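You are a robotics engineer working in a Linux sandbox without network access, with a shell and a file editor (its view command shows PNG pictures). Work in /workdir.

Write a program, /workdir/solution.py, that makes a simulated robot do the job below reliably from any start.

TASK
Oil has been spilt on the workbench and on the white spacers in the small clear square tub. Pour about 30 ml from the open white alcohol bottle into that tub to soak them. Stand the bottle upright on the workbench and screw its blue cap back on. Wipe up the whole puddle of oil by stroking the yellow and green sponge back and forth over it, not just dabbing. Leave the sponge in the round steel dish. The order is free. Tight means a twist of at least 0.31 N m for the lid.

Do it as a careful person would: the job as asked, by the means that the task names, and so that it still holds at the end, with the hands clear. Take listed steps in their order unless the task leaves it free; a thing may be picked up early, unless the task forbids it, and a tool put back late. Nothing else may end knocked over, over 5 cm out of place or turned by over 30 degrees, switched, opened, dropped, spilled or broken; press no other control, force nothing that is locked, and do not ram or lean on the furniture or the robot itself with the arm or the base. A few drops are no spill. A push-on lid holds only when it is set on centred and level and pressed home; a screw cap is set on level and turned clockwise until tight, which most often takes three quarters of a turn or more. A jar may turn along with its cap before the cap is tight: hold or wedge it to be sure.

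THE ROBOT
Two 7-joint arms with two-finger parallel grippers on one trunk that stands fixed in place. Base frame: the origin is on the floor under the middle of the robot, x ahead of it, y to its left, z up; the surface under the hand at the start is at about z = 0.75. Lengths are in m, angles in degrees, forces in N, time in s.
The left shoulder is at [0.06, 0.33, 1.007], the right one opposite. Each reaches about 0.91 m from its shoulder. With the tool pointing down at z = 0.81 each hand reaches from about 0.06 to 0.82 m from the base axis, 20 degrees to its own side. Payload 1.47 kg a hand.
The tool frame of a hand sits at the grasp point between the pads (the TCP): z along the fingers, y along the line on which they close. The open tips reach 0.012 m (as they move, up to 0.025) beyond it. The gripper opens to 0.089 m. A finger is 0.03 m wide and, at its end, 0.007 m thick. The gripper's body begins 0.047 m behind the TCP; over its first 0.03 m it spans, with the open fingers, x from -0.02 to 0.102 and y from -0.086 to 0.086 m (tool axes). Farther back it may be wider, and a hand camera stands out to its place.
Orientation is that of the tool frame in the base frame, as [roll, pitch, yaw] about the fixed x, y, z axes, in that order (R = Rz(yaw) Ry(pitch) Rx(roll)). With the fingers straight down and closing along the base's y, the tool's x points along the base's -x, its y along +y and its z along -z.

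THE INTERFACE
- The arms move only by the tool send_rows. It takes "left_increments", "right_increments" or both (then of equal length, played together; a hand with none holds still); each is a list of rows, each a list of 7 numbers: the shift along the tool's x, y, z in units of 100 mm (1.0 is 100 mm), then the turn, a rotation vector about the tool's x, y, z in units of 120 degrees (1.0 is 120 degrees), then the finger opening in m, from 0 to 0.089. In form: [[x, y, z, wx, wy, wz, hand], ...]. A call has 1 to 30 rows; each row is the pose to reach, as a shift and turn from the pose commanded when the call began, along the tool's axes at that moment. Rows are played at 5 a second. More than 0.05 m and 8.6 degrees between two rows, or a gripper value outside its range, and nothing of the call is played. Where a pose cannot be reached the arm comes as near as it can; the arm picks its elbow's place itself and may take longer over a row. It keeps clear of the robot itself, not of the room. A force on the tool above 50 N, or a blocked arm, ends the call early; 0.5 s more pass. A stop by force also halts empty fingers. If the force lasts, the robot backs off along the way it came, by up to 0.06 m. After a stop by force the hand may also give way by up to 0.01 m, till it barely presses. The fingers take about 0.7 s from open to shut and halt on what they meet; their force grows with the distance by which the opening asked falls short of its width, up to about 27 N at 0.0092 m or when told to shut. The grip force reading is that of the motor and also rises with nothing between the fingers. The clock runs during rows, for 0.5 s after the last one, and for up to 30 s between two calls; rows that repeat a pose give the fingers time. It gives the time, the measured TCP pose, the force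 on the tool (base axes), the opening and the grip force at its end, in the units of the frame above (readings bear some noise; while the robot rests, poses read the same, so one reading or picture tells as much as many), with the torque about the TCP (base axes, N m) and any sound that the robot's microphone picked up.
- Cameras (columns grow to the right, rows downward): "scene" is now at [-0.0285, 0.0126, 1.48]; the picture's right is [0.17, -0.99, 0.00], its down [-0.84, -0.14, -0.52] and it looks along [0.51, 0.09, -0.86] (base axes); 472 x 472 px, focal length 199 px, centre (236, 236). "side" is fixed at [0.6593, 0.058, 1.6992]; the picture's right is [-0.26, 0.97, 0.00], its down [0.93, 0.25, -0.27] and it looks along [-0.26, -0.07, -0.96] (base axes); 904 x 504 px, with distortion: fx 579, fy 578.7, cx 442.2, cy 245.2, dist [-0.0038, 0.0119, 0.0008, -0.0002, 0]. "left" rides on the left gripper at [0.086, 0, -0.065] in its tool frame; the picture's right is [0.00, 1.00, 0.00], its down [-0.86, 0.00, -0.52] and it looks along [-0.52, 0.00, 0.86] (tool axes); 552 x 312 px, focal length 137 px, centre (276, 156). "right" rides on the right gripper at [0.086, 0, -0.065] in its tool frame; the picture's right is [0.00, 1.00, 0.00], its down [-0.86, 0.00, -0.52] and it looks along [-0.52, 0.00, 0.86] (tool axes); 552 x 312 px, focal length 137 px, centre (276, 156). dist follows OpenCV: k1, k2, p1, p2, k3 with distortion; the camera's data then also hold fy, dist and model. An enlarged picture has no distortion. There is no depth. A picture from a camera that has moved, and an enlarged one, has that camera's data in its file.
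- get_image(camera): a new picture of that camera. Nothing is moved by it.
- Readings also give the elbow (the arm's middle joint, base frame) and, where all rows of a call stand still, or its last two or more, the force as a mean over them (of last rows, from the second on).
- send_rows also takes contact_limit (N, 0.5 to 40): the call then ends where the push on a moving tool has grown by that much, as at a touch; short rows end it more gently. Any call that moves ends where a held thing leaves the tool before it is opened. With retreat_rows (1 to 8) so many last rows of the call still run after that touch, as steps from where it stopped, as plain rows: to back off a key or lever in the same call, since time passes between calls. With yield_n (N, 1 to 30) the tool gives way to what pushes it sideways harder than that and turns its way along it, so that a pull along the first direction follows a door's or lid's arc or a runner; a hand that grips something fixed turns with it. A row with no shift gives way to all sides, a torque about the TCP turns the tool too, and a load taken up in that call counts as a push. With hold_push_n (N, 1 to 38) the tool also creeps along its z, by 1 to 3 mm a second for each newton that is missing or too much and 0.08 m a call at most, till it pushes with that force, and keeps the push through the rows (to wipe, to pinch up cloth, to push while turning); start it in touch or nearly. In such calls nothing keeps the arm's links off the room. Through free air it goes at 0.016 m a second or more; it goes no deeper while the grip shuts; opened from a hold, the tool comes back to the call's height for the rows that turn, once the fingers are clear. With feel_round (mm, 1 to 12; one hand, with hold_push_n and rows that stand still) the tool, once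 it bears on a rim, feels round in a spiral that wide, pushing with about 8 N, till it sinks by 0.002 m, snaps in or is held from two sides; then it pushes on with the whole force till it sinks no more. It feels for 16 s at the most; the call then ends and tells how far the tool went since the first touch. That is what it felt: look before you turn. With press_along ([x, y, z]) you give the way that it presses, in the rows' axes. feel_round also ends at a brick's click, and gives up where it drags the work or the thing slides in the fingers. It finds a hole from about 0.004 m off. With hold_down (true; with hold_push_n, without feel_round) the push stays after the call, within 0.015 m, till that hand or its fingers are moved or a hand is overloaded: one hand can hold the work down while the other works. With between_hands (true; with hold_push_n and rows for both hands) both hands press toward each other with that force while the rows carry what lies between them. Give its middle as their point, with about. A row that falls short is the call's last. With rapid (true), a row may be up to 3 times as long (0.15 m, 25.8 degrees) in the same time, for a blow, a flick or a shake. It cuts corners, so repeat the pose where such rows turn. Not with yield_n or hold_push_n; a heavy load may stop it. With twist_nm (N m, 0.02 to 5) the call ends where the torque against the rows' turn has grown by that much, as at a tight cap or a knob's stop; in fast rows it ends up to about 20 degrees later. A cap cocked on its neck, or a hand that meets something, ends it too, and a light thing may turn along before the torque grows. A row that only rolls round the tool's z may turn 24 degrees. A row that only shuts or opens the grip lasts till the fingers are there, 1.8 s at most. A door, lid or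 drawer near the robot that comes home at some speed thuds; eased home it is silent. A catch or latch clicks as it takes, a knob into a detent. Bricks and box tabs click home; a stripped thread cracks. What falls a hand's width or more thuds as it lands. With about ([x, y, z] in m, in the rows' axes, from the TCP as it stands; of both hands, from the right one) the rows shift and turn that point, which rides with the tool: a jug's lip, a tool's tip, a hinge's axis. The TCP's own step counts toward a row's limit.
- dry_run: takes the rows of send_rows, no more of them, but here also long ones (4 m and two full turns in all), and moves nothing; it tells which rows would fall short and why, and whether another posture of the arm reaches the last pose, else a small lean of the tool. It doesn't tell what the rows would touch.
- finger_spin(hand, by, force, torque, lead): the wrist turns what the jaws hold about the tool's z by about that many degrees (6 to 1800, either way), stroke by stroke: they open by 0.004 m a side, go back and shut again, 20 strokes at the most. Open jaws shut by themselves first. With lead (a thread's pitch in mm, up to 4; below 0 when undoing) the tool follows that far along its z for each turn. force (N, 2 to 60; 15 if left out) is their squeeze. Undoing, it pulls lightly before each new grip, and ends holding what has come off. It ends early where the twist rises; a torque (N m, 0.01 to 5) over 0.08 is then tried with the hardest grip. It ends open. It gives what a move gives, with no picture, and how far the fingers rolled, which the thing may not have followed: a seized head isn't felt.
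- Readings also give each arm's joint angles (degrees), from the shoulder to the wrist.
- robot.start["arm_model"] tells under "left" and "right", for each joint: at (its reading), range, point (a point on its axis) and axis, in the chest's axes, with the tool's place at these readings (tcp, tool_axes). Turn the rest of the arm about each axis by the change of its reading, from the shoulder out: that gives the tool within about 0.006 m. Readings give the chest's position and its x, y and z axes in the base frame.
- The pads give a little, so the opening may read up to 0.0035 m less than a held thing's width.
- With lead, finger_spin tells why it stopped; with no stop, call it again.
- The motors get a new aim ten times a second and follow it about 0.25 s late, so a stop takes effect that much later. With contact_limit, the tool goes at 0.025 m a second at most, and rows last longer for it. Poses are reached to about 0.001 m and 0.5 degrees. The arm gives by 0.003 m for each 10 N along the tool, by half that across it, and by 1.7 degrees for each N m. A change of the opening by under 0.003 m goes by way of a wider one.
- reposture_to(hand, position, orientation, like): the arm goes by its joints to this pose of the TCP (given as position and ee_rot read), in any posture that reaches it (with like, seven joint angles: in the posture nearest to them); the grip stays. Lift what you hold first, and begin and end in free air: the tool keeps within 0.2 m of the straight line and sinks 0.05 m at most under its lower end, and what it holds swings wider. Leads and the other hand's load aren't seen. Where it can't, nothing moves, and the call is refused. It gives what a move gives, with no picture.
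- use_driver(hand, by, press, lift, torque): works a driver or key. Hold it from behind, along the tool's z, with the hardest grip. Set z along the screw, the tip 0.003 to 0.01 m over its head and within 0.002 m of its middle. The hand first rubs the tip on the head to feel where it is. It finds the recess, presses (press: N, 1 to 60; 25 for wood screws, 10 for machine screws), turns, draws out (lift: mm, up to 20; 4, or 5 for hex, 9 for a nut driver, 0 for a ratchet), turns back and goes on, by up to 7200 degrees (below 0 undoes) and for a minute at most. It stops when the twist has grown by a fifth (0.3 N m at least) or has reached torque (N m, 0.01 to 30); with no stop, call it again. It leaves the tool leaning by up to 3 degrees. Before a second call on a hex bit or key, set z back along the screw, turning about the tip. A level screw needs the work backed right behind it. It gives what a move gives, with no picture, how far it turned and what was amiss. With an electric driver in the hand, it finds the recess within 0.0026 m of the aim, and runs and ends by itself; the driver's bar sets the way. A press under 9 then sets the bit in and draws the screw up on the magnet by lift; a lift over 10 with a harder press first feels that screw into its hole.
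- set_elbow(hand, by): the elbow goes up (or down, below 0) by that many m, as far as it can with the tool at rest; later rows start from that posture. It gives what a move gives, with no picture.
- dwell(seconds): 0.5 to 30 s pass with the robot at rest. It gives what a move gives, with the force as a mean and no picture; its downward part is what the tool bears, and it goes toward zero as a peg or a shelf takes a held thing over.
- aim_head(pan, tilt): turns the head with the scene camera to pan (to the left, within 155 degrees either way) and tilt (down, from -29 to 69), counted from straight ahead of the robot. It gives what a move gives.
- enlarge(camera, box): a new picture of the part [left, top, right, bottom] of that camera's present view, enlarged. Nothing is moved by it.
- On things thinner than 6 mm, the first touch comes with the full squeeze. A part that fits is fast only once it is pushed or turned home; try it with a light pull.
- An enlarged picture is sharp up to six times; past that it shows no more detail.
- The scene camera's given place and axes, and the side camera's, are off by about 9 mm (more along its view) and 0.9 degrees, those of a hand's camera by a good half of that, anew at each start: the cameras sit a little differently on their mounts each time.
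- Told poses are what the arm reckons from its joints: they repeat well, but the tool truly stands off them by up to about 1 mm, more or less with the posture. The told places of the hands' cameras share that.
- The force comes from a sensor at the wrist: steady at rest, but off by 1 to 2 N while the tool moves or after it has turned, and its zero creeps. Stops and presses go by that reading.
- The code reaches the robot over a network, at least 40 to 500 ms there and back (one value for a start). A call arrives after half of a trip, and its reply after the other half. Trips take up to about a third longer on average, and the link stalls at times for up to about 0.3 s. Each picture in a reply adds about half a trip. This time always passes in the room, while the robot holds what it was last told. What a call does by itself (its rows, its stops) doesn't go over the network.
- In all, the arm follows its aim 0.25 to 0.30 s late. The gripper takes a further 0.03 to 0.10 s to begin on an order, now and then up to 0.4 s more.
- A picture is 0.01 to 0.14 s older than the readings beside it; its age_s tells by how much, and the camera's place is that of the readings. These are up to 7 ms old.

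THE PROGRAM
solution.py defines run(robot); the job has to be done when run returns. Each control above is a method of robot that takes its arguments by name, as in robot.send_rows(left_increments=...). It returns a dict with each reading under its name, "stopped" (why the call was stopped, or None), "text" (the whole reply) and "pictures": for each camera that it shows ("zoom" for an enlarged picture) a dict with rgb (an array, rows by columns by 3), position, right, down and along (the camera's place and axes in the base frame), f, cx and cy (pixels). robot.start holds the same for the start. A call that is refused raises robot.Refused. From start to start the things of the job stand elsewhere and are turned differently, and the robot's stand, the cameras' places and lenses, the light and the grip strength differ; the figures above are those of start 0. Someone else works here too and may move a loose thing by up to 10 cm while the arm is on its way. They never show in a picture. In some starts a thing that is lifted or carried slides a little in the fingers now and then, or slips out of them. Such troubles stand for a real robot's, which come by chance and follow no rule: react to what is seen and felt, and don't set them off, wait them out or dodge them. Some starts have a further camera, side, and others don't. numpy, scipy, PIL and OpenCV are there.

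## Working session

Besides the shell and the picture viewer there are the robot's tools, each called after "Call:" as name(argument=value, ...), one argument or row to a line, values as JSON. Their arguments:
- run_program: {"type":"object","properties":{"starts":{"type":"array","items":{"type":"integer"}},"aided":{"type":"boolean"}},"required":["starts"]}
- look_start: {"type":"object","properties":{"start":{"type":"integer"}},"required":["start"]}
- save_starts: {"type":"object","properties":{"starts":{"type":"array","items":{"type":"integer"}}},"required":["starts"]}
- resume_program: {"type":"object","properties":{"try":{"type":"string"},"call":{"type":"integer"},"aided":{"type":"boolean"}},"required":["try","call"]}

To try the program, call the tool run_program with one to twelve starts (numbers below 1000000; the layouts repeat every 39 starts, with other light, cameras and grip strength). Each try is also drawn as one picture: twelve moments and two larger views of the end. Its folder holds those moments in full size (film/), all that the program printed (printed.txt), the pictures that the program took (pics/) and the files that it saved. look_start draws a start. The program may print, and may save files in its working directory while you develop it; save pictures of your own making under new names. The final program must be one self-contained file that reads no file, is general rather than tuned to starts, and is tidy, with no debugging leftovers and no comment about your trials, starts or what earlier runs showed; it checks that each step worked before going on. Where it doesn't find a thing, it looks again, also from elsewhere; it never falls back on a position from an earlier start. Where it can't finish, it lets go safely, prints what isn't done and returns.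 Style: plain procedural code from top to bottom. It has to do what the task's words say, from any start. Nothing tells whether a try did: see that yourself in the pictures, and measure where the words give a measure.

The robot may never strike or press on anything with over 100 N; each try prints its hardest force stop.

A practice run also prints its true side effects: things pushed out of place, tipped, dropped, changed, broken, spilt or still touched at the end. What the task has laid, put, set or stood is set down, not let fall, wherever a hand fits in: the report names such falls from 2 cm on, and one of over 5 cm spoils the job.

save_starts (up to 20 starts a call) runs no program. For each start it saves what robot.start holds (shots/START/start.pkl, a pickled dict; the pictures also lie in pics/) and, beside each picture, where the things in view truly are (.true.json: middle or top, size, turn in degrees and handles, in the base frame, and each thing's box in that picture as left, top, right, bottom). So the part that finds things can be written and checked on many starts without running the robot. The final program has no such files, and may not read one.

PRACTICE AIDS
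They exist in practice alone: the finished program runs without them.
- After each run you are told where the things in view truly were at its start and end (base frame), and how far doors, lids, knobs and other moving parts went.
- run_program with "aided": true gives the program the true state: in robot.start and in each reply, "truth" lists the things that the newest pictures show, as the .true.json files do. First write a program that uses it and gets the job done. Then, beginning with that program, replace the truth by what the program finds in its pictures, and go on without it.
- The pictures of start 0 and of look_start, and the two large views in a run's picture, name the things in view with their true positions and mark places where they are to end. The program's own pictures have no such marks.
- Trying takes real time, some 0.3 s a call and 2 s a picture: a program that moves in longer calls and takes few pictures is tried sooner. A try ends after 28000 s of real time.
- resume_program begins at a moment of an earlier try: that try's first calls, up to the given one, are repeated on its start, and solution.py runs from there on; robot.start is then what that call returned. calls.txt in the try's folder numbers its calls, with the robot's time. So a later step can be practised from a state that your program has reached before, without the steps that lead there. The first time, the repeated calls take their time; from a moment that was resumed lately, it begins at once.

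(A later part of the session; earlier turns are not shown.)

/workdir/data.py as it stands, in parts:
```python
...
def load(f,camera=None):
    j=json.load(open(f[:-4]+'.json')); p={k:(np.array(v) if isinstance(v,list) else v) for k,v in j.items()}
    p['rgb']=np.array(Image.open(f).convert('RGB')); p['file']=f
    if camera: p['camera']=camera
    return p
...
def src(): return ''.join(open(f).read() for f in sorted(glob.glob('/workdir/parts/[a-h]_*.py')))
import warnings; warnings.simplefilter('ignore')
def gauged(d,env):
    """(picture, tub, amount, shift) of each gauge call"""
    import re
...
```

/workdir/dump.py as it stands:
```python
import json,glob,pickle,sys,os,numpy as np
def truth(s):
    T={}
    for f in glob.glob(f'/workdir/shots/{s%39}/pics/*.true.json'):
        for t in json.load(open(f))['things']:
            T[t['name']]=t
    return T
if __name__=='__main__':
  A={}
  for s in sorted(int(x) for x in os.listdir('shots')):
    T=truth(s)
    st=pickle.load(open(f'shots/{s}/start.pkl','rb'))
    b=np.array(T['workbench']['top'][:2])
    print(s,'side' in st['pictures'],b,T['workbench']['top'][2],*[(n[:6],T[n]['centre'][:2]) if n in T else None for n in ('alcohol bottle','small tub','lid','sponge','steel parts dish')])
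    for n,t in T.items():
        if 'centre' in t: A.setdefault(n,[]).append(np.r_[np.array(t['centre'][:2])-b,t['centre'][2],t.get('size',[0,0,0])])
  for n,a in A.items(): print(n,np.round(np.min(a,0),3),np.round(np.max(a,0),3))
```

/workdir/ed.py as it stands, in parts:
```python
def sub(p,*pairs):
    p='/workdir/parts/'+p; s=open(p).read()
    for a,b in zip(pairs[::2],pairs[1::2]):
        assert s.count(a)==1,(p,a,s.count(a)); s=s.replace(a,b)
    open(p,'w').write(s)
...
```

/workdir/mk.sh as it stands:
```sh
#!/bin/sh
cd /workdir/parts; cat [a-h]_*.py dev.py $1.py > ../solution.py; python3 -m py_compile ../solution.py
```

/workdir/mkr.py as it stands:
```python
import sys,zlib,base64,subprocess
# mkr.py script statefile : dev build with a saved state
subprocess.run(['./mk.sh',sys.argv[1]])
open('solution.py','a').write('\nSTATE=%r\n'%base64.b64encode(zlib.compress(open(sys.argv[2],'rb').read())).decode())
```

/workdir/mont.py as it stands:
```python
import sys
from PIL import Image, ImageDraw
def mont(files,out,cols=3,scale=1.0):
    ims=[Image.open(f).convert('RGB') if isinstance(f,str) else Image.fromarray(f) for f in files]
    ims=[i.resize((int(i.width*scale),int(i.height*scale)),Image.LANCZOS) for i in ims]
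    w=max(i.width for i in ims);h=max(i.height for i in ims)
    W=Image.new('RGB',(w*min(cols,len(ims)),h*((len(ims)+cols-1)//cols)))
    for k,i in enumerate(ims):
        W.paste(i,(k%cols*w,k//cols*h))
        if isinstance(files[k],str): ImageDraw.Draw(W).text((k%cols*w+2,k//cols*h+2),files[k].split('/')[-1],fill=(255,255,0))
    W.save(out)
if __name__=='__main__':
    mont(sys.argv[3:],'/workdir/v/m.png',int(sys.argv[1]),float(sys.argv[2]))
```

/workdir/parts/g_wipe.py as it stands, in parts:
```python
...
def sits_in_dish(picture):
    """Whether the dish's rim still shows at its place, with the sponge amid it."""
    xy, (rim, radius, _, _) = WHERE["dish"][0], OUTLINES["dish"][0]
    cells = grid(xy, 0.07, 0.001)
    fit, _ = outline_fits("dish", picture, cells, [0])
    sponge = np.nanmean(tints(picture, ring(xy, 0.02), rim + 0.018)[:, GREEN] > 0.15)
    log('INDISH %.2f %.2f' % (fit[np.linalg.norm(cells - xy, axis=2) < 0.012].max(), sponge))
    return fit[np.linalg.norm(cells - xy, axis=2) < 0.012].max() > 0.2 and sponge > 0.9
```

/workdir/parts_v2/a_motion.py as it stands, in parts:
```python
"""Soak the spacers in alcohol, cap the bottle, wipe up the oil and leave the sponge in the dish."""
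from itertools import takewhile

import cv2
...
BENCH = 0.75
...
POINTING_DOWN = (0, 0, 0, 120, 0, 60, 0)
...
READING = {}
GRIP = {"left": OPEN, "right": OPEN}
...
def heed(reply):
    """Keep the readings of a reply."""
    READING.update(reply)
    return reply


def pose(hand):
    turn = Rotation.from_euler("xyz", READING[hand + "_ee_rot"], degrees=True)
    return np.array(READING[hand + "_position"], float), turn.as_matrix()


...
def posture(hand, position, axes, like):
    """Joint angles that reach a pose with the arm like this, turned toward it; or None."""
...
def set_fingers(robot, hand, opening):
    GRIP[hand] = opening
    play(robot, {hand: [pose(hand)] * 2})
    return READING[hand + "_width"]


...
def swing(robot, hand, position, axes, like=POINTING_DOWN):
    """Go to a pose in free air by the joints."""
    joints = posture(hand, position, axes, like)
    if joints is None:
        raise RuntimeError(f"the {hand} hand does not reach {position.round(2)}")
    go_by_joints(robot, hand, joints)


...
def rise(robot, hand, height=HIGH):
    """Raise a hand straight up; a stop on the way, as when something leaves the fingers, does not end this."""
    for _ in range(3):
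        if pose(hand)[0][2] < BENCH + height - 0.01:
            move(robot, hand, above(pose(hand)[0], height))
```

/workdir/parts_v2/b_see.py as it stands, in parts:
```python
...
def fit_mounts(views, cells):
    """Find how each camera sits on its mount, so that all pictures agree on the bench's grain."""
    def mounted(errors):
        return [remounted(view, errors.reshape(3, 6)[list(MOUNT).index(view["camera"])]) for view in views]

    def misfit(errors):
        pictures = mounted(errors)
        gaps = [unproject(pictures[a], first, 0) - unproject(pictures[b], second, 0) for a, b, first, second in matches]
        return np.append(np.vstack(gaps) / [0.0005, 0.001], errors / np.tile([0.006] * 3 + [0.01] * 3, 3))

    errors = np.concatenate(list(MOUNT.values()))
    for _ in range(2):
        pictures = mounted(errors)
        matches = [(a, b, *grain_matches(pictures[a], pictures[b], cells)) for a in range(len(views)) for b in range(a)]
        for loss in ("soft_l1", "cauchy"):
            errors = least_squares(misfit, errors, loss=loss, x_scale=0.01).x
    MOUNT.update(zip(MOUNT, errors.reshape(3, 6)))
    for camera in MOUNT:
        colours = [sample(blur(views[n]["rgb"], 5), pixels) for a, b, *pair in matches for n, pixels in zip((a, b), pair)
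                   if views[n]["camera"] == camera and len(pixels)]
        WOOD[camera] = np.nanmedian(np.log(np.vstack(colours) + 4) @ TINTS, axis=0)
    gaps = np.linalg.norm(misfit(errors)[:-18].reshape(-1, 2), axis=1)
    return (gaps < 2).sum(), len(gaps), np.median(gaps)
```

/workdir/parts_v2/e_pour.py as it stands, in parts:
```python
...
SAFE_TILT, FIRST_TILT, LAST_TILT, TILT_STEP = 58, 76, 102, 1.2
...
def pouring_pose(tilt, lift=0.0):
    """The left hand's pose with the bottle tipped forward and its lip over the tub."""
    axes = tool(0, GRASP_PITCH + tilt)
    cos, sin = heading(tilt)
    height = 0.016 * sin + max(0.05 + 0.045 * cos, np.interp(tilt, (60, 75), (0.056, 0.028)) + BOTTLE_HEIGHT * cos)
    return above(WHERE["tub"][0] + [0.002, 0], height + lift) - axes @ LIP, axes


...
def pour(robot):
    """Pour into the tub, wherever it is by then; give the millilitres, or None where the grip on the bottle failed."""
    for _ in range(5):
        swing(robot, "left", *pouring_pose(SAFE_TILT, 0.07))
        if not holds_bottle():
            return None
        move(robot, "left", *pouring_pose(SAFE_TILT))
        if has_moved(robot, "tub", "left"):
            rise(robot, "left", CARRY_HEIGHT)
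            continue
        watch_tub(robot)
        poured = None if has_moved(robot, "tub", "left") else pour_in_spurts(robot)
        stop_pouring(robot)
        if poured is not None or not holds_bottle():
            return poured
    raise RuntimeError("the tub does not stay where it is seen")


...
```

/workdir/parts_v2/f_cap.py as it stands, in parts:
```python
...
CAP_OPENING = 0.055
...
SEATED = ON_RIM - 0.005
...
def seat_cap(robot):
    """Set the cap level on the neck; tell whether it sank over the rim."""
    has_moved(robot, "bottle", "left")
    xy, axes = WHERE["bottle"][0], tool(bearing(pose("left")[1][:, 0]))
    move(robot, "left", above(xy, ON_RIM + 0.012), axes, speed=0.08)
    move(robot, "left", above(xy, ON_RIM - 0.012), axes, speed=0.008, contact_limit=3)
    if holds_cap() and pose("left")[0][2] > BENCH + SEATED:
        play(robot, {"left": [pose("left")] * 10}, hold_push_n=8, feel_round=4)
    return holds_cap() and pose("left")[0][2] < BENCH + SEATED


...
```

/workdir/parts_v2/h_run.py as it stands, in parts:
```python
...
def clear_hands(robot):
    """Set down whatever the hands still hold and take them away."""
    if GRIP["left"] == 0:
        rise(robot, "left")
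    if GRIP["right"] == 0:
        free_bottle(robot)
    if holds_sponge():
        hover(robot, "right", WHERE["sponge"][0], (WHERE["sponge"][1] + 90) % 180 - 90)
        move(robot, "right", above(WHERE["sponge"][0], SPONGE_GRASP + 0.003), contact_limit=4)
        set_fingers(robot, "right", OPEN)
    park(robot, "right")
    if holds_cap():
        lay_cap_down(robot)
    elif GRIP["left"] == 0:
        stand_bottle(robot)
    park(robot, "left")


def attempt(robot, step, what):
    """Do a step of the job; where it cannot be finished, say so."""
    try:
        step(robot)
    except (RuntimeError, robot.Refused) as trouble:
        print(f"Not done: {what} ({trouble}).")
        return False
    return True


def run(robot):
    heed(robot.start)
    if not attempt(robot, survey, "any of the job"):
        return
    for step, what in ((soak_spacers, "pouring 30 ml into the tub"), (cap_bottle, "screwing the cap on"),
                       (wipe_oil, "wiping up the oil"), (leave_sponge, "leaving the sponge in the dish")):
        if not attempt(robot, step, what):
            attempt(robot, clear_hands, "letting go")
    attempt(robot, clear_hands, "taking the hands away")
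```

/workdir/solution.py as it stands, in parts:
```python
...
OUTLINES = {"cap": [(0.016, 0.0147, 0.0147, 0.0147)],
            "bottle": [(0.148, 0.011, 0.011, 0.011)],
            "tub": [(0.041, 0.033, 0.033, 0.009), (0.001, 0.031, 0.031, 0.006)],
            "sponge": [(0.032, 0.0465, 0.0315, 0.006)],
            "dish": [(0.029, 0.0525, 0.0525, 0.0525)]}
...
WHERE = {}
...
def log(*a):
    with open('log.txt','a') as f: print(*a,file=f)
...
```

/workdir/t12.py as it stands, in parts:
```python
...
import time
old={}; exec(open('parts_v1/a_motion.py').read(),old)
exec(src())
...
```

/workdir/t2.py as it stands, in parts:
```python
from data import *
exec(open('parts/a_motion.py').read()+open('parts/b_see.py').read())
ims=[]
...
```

```bash
cd /workdir && python3 mont.py 4 0.6 runs/028_start216/side*.png; ls runs/026_start7830/*.pkl; python3 mkr.py s8 $(ls runs/026_start7830/state1??.pkl | tail -1)
```

```text
runs/026_start7830/mount.pkl
runs/026_start7830/state126.pkl
runs/026_start7830/state15.pkl
runs/026_start7830/state66.pkl
runs/026_start7830/state99.pkl
```

Call:
resume_program(
  try="026_start7830",
  call=128,
  aided=true,
)

```text
start 7830: the program ran to its end; ended at 348 s after 25 calls; force stops 0; side effects: none; picture: runs/029_start7830/film.png
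truly, at the start (base frame, m): alcohol bottle middle [0.48, 0.15, 0.824], turned -90.0 degrees; small tub middle [0.48, 0.27, 0.771], turned -90.0 degrees; workbench top [0.72, -0.1, 0.75], turned -90.0 degrees; sponge middle [0.46, -0.15, 0.766]; steel parts dish middle [0.59, -0.12, 0.765], turned -90.0 degrees; nylon spacer middle [0.468, 0.258, 0.76], turned -90.0 degrees; nylon spacer middle [0.468, 0.282, 0.76], turned -90.0 degrees; nylon spacer middle [0.482, 0.27, 0.76], turned -90.0 degrees; lid middle [0.41, 0.09, 0.758], turned -90.0 degrees; bench scale tare button middle [0.624, 0.13, 0.769], slid to -0.0 (shut 0.0, open 0.002); checker button middle [0.632, 0.322, 0.768], slid to -0.0 (shut 0.0, open 0.002); pack checker middle [0.666, 0.322, 0.769], turned -90.0 degrees
truly, at the end (base frame, m): alcohol bottle middle [0.533, 0.163, 0.824], turned -87.0 degrees; small tub middle [0.48, 0.27, 0.771], turned -90.0 degrees; workbench top [0.72, -0.1, 0.75], turned -90.0 degrees; sponge middle [0.591, -0.118, 0.78]; steel parts dish middle [0.59, -0.119, 0.765], turned -90.0 degrees; lid middle [0.533, 0.163, 0.894], turned 25.0 degrees; iron cord middle [0.717, -0.01, 0.757]; bench scale tare button middle [0.624, 0.13, 0.769], slid to -0.0 (shut 0.0, open 0.002); nylon spacer middle [0.468, 0.258, 0.76], turned -90.0 degrees; soldering iron middle [0.821, -0.12, 0.792], turned -90.0 degrees; green motor driver board middle [0.7, -0.255, 0.775], turned -90.0 degrees; board holder middle [0.7, -0.255, 0.763], turned -90.0 degrees; nylon spacer middle [0.482, 0.27, 0.76], turned -90.0 degrees; nylon spacer middle [0.468, 0.282, 0.76], turned -90.0 degrees; iron stand middle [0.81, -0.12, 0.779], turned -90.0 degrees; sprung jaw of the board holder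 middle [0.7, -0.293, 0.769], slid to 0.0038 (shut 0.0, open 0.014)
truly, parts that move: bench scale tare button slides from 0 (shut) to 2 (open) mm: -0 at the start, -0 to -0 on the way, -0 at the end; checker button slides from 0 (shut) to 2 (open) mm: -0 at the start, -0 to -0 on the way, -0 at the end; sprung jaw of the board holder slides from 0 (shut) to 14 (open) mm: 3.8 at the start, 3.8 to 3.8 on the way, 3.8 at the end; rotary tool switch slides from 0 (shut) to 10 (open) mm: 0 at the start, 0 to 0 on the way, 0 at the end; top drawer unit drawer slides from 0 (shut) to 455 (open) mm: 0 at the start, 0 to 0 on the way, 0 at the end; brass wool slides from 0 (shut) to 10 (open) mm: -0 at the start, -0 to -0 on the way, -0 at the end; heat dial turns from 0 (shut) to 180 (open) degrees: 0 at the start, 0 to 0 on the way, 0 at the end
True
```

View /workdir/v/m.png

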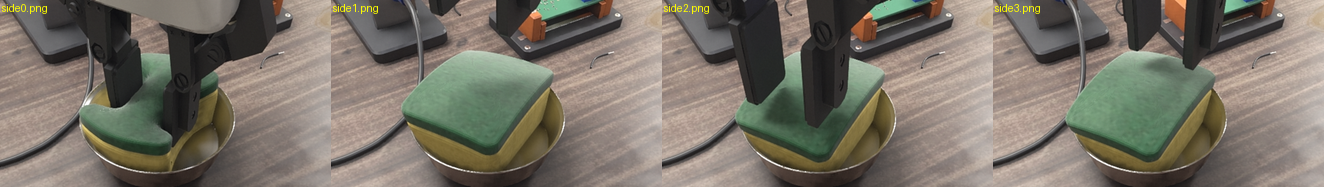

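```bash
cd /workdir && python3 - <<'E'
from ed import *
sub('a_motion.py','from itertools import takewhile\n','import warnings\nfrom itertools import takewhile\n')
sub('h_run.py','''    if GRIP["left"] == 0:
        rise(robot, "left")
''','''    if GRIP["right"] == 0 and pose("left")[0][2] < BENCH + SEATED:
        set_fingers(robot, "left", CAP_OPENING)
    rise(robot, "left")
''','except (RuntimeError, robot.Refused)','except (RuntimeError, ValueError, robot.Refused)',
'''    heed(robot.start)
''','''    warnings.simplefilter("ignore", RuntimeWarning)  # what lies outside a picture is marked as not a number
    heed(robot.start)
''')
sub('e_pour.py','''    for _ in range(5):
        swing(robot, "left", *pouring_pose(SAFE_TILT, 0.07))
''','''    for _ in range(5):
        if posture("left", *pouring_pose(FIRST_TILT + 8), POINTING_DOWN) is None:
            raise RuntimeError("the tub is out of reach")
        swing(robot, "left", *pouring_pose(SAFE_TILT, 0.07))
''')
sub('f_cap.py','feel_round=4','feel_round=5')
sub('b_see.py','''    gaps = np.linalg.norm(misfit(errors)[:-18].reshape(-1, 2), axis=1)
    return (gaps < 2).sum(), len(gaps), np.median(gaps)
''','''    log('MOUNTFIT', (np.linalg.norm(misfit(errors)[:-18].reshape(-1, 2), axis=1) < 2).sum(), len(misfit(errors)) // 2 - 9)
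''')
sub('g_wipe.py','xy, (rim, radius, _, _) = WHERE["dish"][0], OUTLINES["dish"][0]','xy, rim = WHERE["dish"][0], OUTLINES["dish"][0][0]')
E
cat > mkf.sh <<'E'
#!/bin/sh
cd /workdir/parts; cat [a-h]_*.py | grep -v '^ *log(' > ../solution.py; python3 -m py_compile ../solution.py; python3 -m pyflakes ../solution.py 2>/dev/null; wc ../solution.py; awk 'length>130' ../solution.py
E
chmod +x mkf.sh; ./mkf.sh; cat data.py | head -40; head -5 runs/026_start216/calls.txt | cut -c1-300; ./pourlog.sh runs/026_start* | cut -c1-200
```

```text
 1107  5948 49783 ../solution.py
import glob,json,numpy as np,pickle,os
from PIL import Image
from dump import truth
from mont import mont
np.set_printoptions(precision=4,suppress=True,linewidth=200)
def load(f,camera=None):
    j=json.load(open(f[:-4]+'.json')); p={k:(np.array(v) if isinstance(v,list) else v) for k,v in j.items()}
    p['rgb']=np.array(Image.open(f).convert('RGB')); p['file']=f
    if camera: p['camera']=camera
    return p
def survey(d):
    fs=[f for f in sorted(glob.glob(d+'/pics/*.png')) if 'zoom' in f][:9]
    return [load(f,c) for f,c in zip(fs,'left right left right left right scene scene scene'.split())]
def u8(a): return np.clip(np.nan_to_num(a),0,255).astype(np.uint8)
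def up(a): return np.ascontiguousarray(a[::-1,::-1])
def calibrated(d,env):
    V=survey(d); f=d+'/mount.pkl'
    M=env['MOUNT']
    if os.path.exists(f): a,b=pickle.load(open(f,'rb')); M.update(a); env['WOOD'].update(b)
    else:
        for k in M: M[k]=np.zeros(6)
        print(d,env['fit_mounts']([v for v in V if 'zoom' in v['file']],env['grid']((0.55,0),(0.3,0.6),0.0012)))
        pickle.dump((dict(M),dict(env['WOOD'])),open(f,'wb'))
    return [env['remounted'](v,M[v['camera']]) for v in V]

NAMES={'bottle':'alcohol bottle','tub':'small tub','cap':'lid','sponge':'sponge','dish':'steel parts dish'}
def startno(d): return int(d.split('start')[-1])
def zooms(d,env):
    """all enlarged pictures of a logged run: (call number, picture)"""
    import re
    a,b=pickle.load(open(d+'/mount.pkl','rb'))[:2]; env['MOUNT'].update(a); env['WOOD'].update(b)
    calls=[re.match(r"#(\d+) enlarge \{'camera': '(\w+)'",l) for l in open(d+'/log.txt')]; calls=[(int(m[1]),m[2]) for m in calls if m]
    fs=sorted(glob.glob(d+'/pics/*zoom.png'))
    return [(n,env['remounted'](load(f,c),a[c])) for (n,c),f in zip(calls,fs)]
def src(): return ''.join(open(f).read() for f in sorted(glob.glob('/workdir/parts/[a-h]_*.py')))
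import warnings; warnings.simplefilter('ignore')
def gauged(d,env):
    """(picture, tub, amount, shift) of each gauge call"""
    import re
    Z=dict(zooms(d,env)); out=[]
1 1.3 s aim_head
2 1.4 s get_image
3 6.5 s reposture_to
4 9.2 s reposture_to
5 9.3 s enlarge
runs/026_start1197: 85.6>19.5(0.063 0.149) 86.8>32.0(0.069 0.144)  empty:8 max 0.012 foot 0.125
runs/026_start136: 85.6>20.9(0.062 0.142) 86.7>30.6(0.065 0.143)  empty:8 max 0.012 foot 0.126
runs/026_start195007: 84.4>12.5(0.065 0.139) 85.6>22.3(0.071 0.138) 86.4>31.0(0.069 0.143)  empty:7 max 0.014 foot 0.126
runs/026_start1978: 85.6>15.7(0.041 0.136) 86.8>26.8(0.038 0.134) 86.7>32.0(0.036 0.137)  empty:8 max 0.008 foot 0.133
runs/026_start216: 85.6>19.8(0.065 0.140) 86.8>29.2(0.065 0.143)  empty:8 max 0.010 foot 0.125
runs/026_start296: 85.6>18.4(0.055 0.150) 86.8>29.6(0.059 0.145)  empty:8 max 0.012 foot 0.127
runs/026_start39037: 88.0>29.6(0.062 0.144)  empty:10 max 0.014 foot 0.128
runs/026_start3929: 85.6>20.2(0.056 0.140) 86.8>28.5(0.055 0.142)  empty:8 max 0.014 foot 0.126
runs/026_start453: 85.6>20.2(0.054 0.150) 86.8>29.2(0.057 0.150)  empty:8 max 0.009 foot 0.126
runs/026_start532: 85.6>15.7(0.068 0.141) 86.8>25.1(0.070 0.140) 87.1>30.6(0.071 0.145)  empty:8 max 0.011 foot 0.120
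runs/026_start7830: 85.6>17.1(0.056 0.141) 86.8>26.5(0.061 0.144) 86.8>32.4(0.060 0.146)  empty:8 max 0.011 foot 0.123
runs/026_start806: 86.8>16.7(0.051 0.121) 88.0>25.8(0.058 0.126) 88.2>29.6(0.057 0.130)  empty:9 max 0.013 foot 0.113
```

```bash
cd /workdir && cat > t17.py <<'E'
from data import *
def log(*a): pass
exec(src())
for n in range(39):
    s=pickle.load(open(f'shots/{n}/start.pkl','rb')); READING.update(s)
    T=truth(n); xy=np.array(T['small tub']['centre'][:2]); WHERE['tub']=xy,0
    print(n,xy,[posture('left',*pouring_pose(t),POINTING_DOWN) is not None for t in (58,76,84,92)],end=' | ')
E
python3 t17.py | sed 's/\[True, True, True, True\]/ok/g'; ./mk.sh full; python3 -c "
print([ (l+39*k) for l,k in zip([0,2,4,6,9,11,15,32,38,1,3,5],range(11,60,3))])"
```

```text
0 [0.604 0.246] ok | 1 [0.51  0.184] ok | 2 [0.591 0.52 ] ok | 3 [0.53 0.27] ok | 4 [0.435 0.432] ok | 5 [0.426 0.398] ok | 6 [0.616 0.136] ok | 7 [0.58 0.32] ok | 8 [0.626 0.328] ok | 9 [0.521 0.322] ok | 10 [0.58 0.32] ok | 11 [0.377 0.351] ok | 12 [0.612 0.339] ok | 13 [0.455 0.249] ok | 14 [0.537 0.509] ok | 15 [0.398 0.176] ok | 16 [0.611 0.394] ok | 17 [0.48 0.17] ok | 18 [0.479 0.225] ok | 19 [0.567 0.351] ok | 20 [0.556 0.468] ok | 21 [0.48 0.22] ok | 22 [0.53 0.22] ok | 23 [0.447 0.376] ok | 24 [0.536 0.396] ok | 25 [0.515 0.372] ok | 26 [0.666 0.325] ok | 27 [0.535 0.247] ok | 28 [0.608 0.385] ok | 29 [0.517 0.308] ok | 30 [0.48 0.27] ok | 31 [0.48 0.17] ok | 32 [0.444 0.318] ok | 33 [0.625 0.391] ok | 34 [0.444 0.431] ok | 35 [0.44  0.357] ok | 36 [0.48 0.17] ok | 37 [0.63 0.22] ok | 38 [0.629 0.506] ok | [429, 548, 667, 786, 906, 1025, 1146, 1280, 1403, 1483, 1602, 1721]
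```

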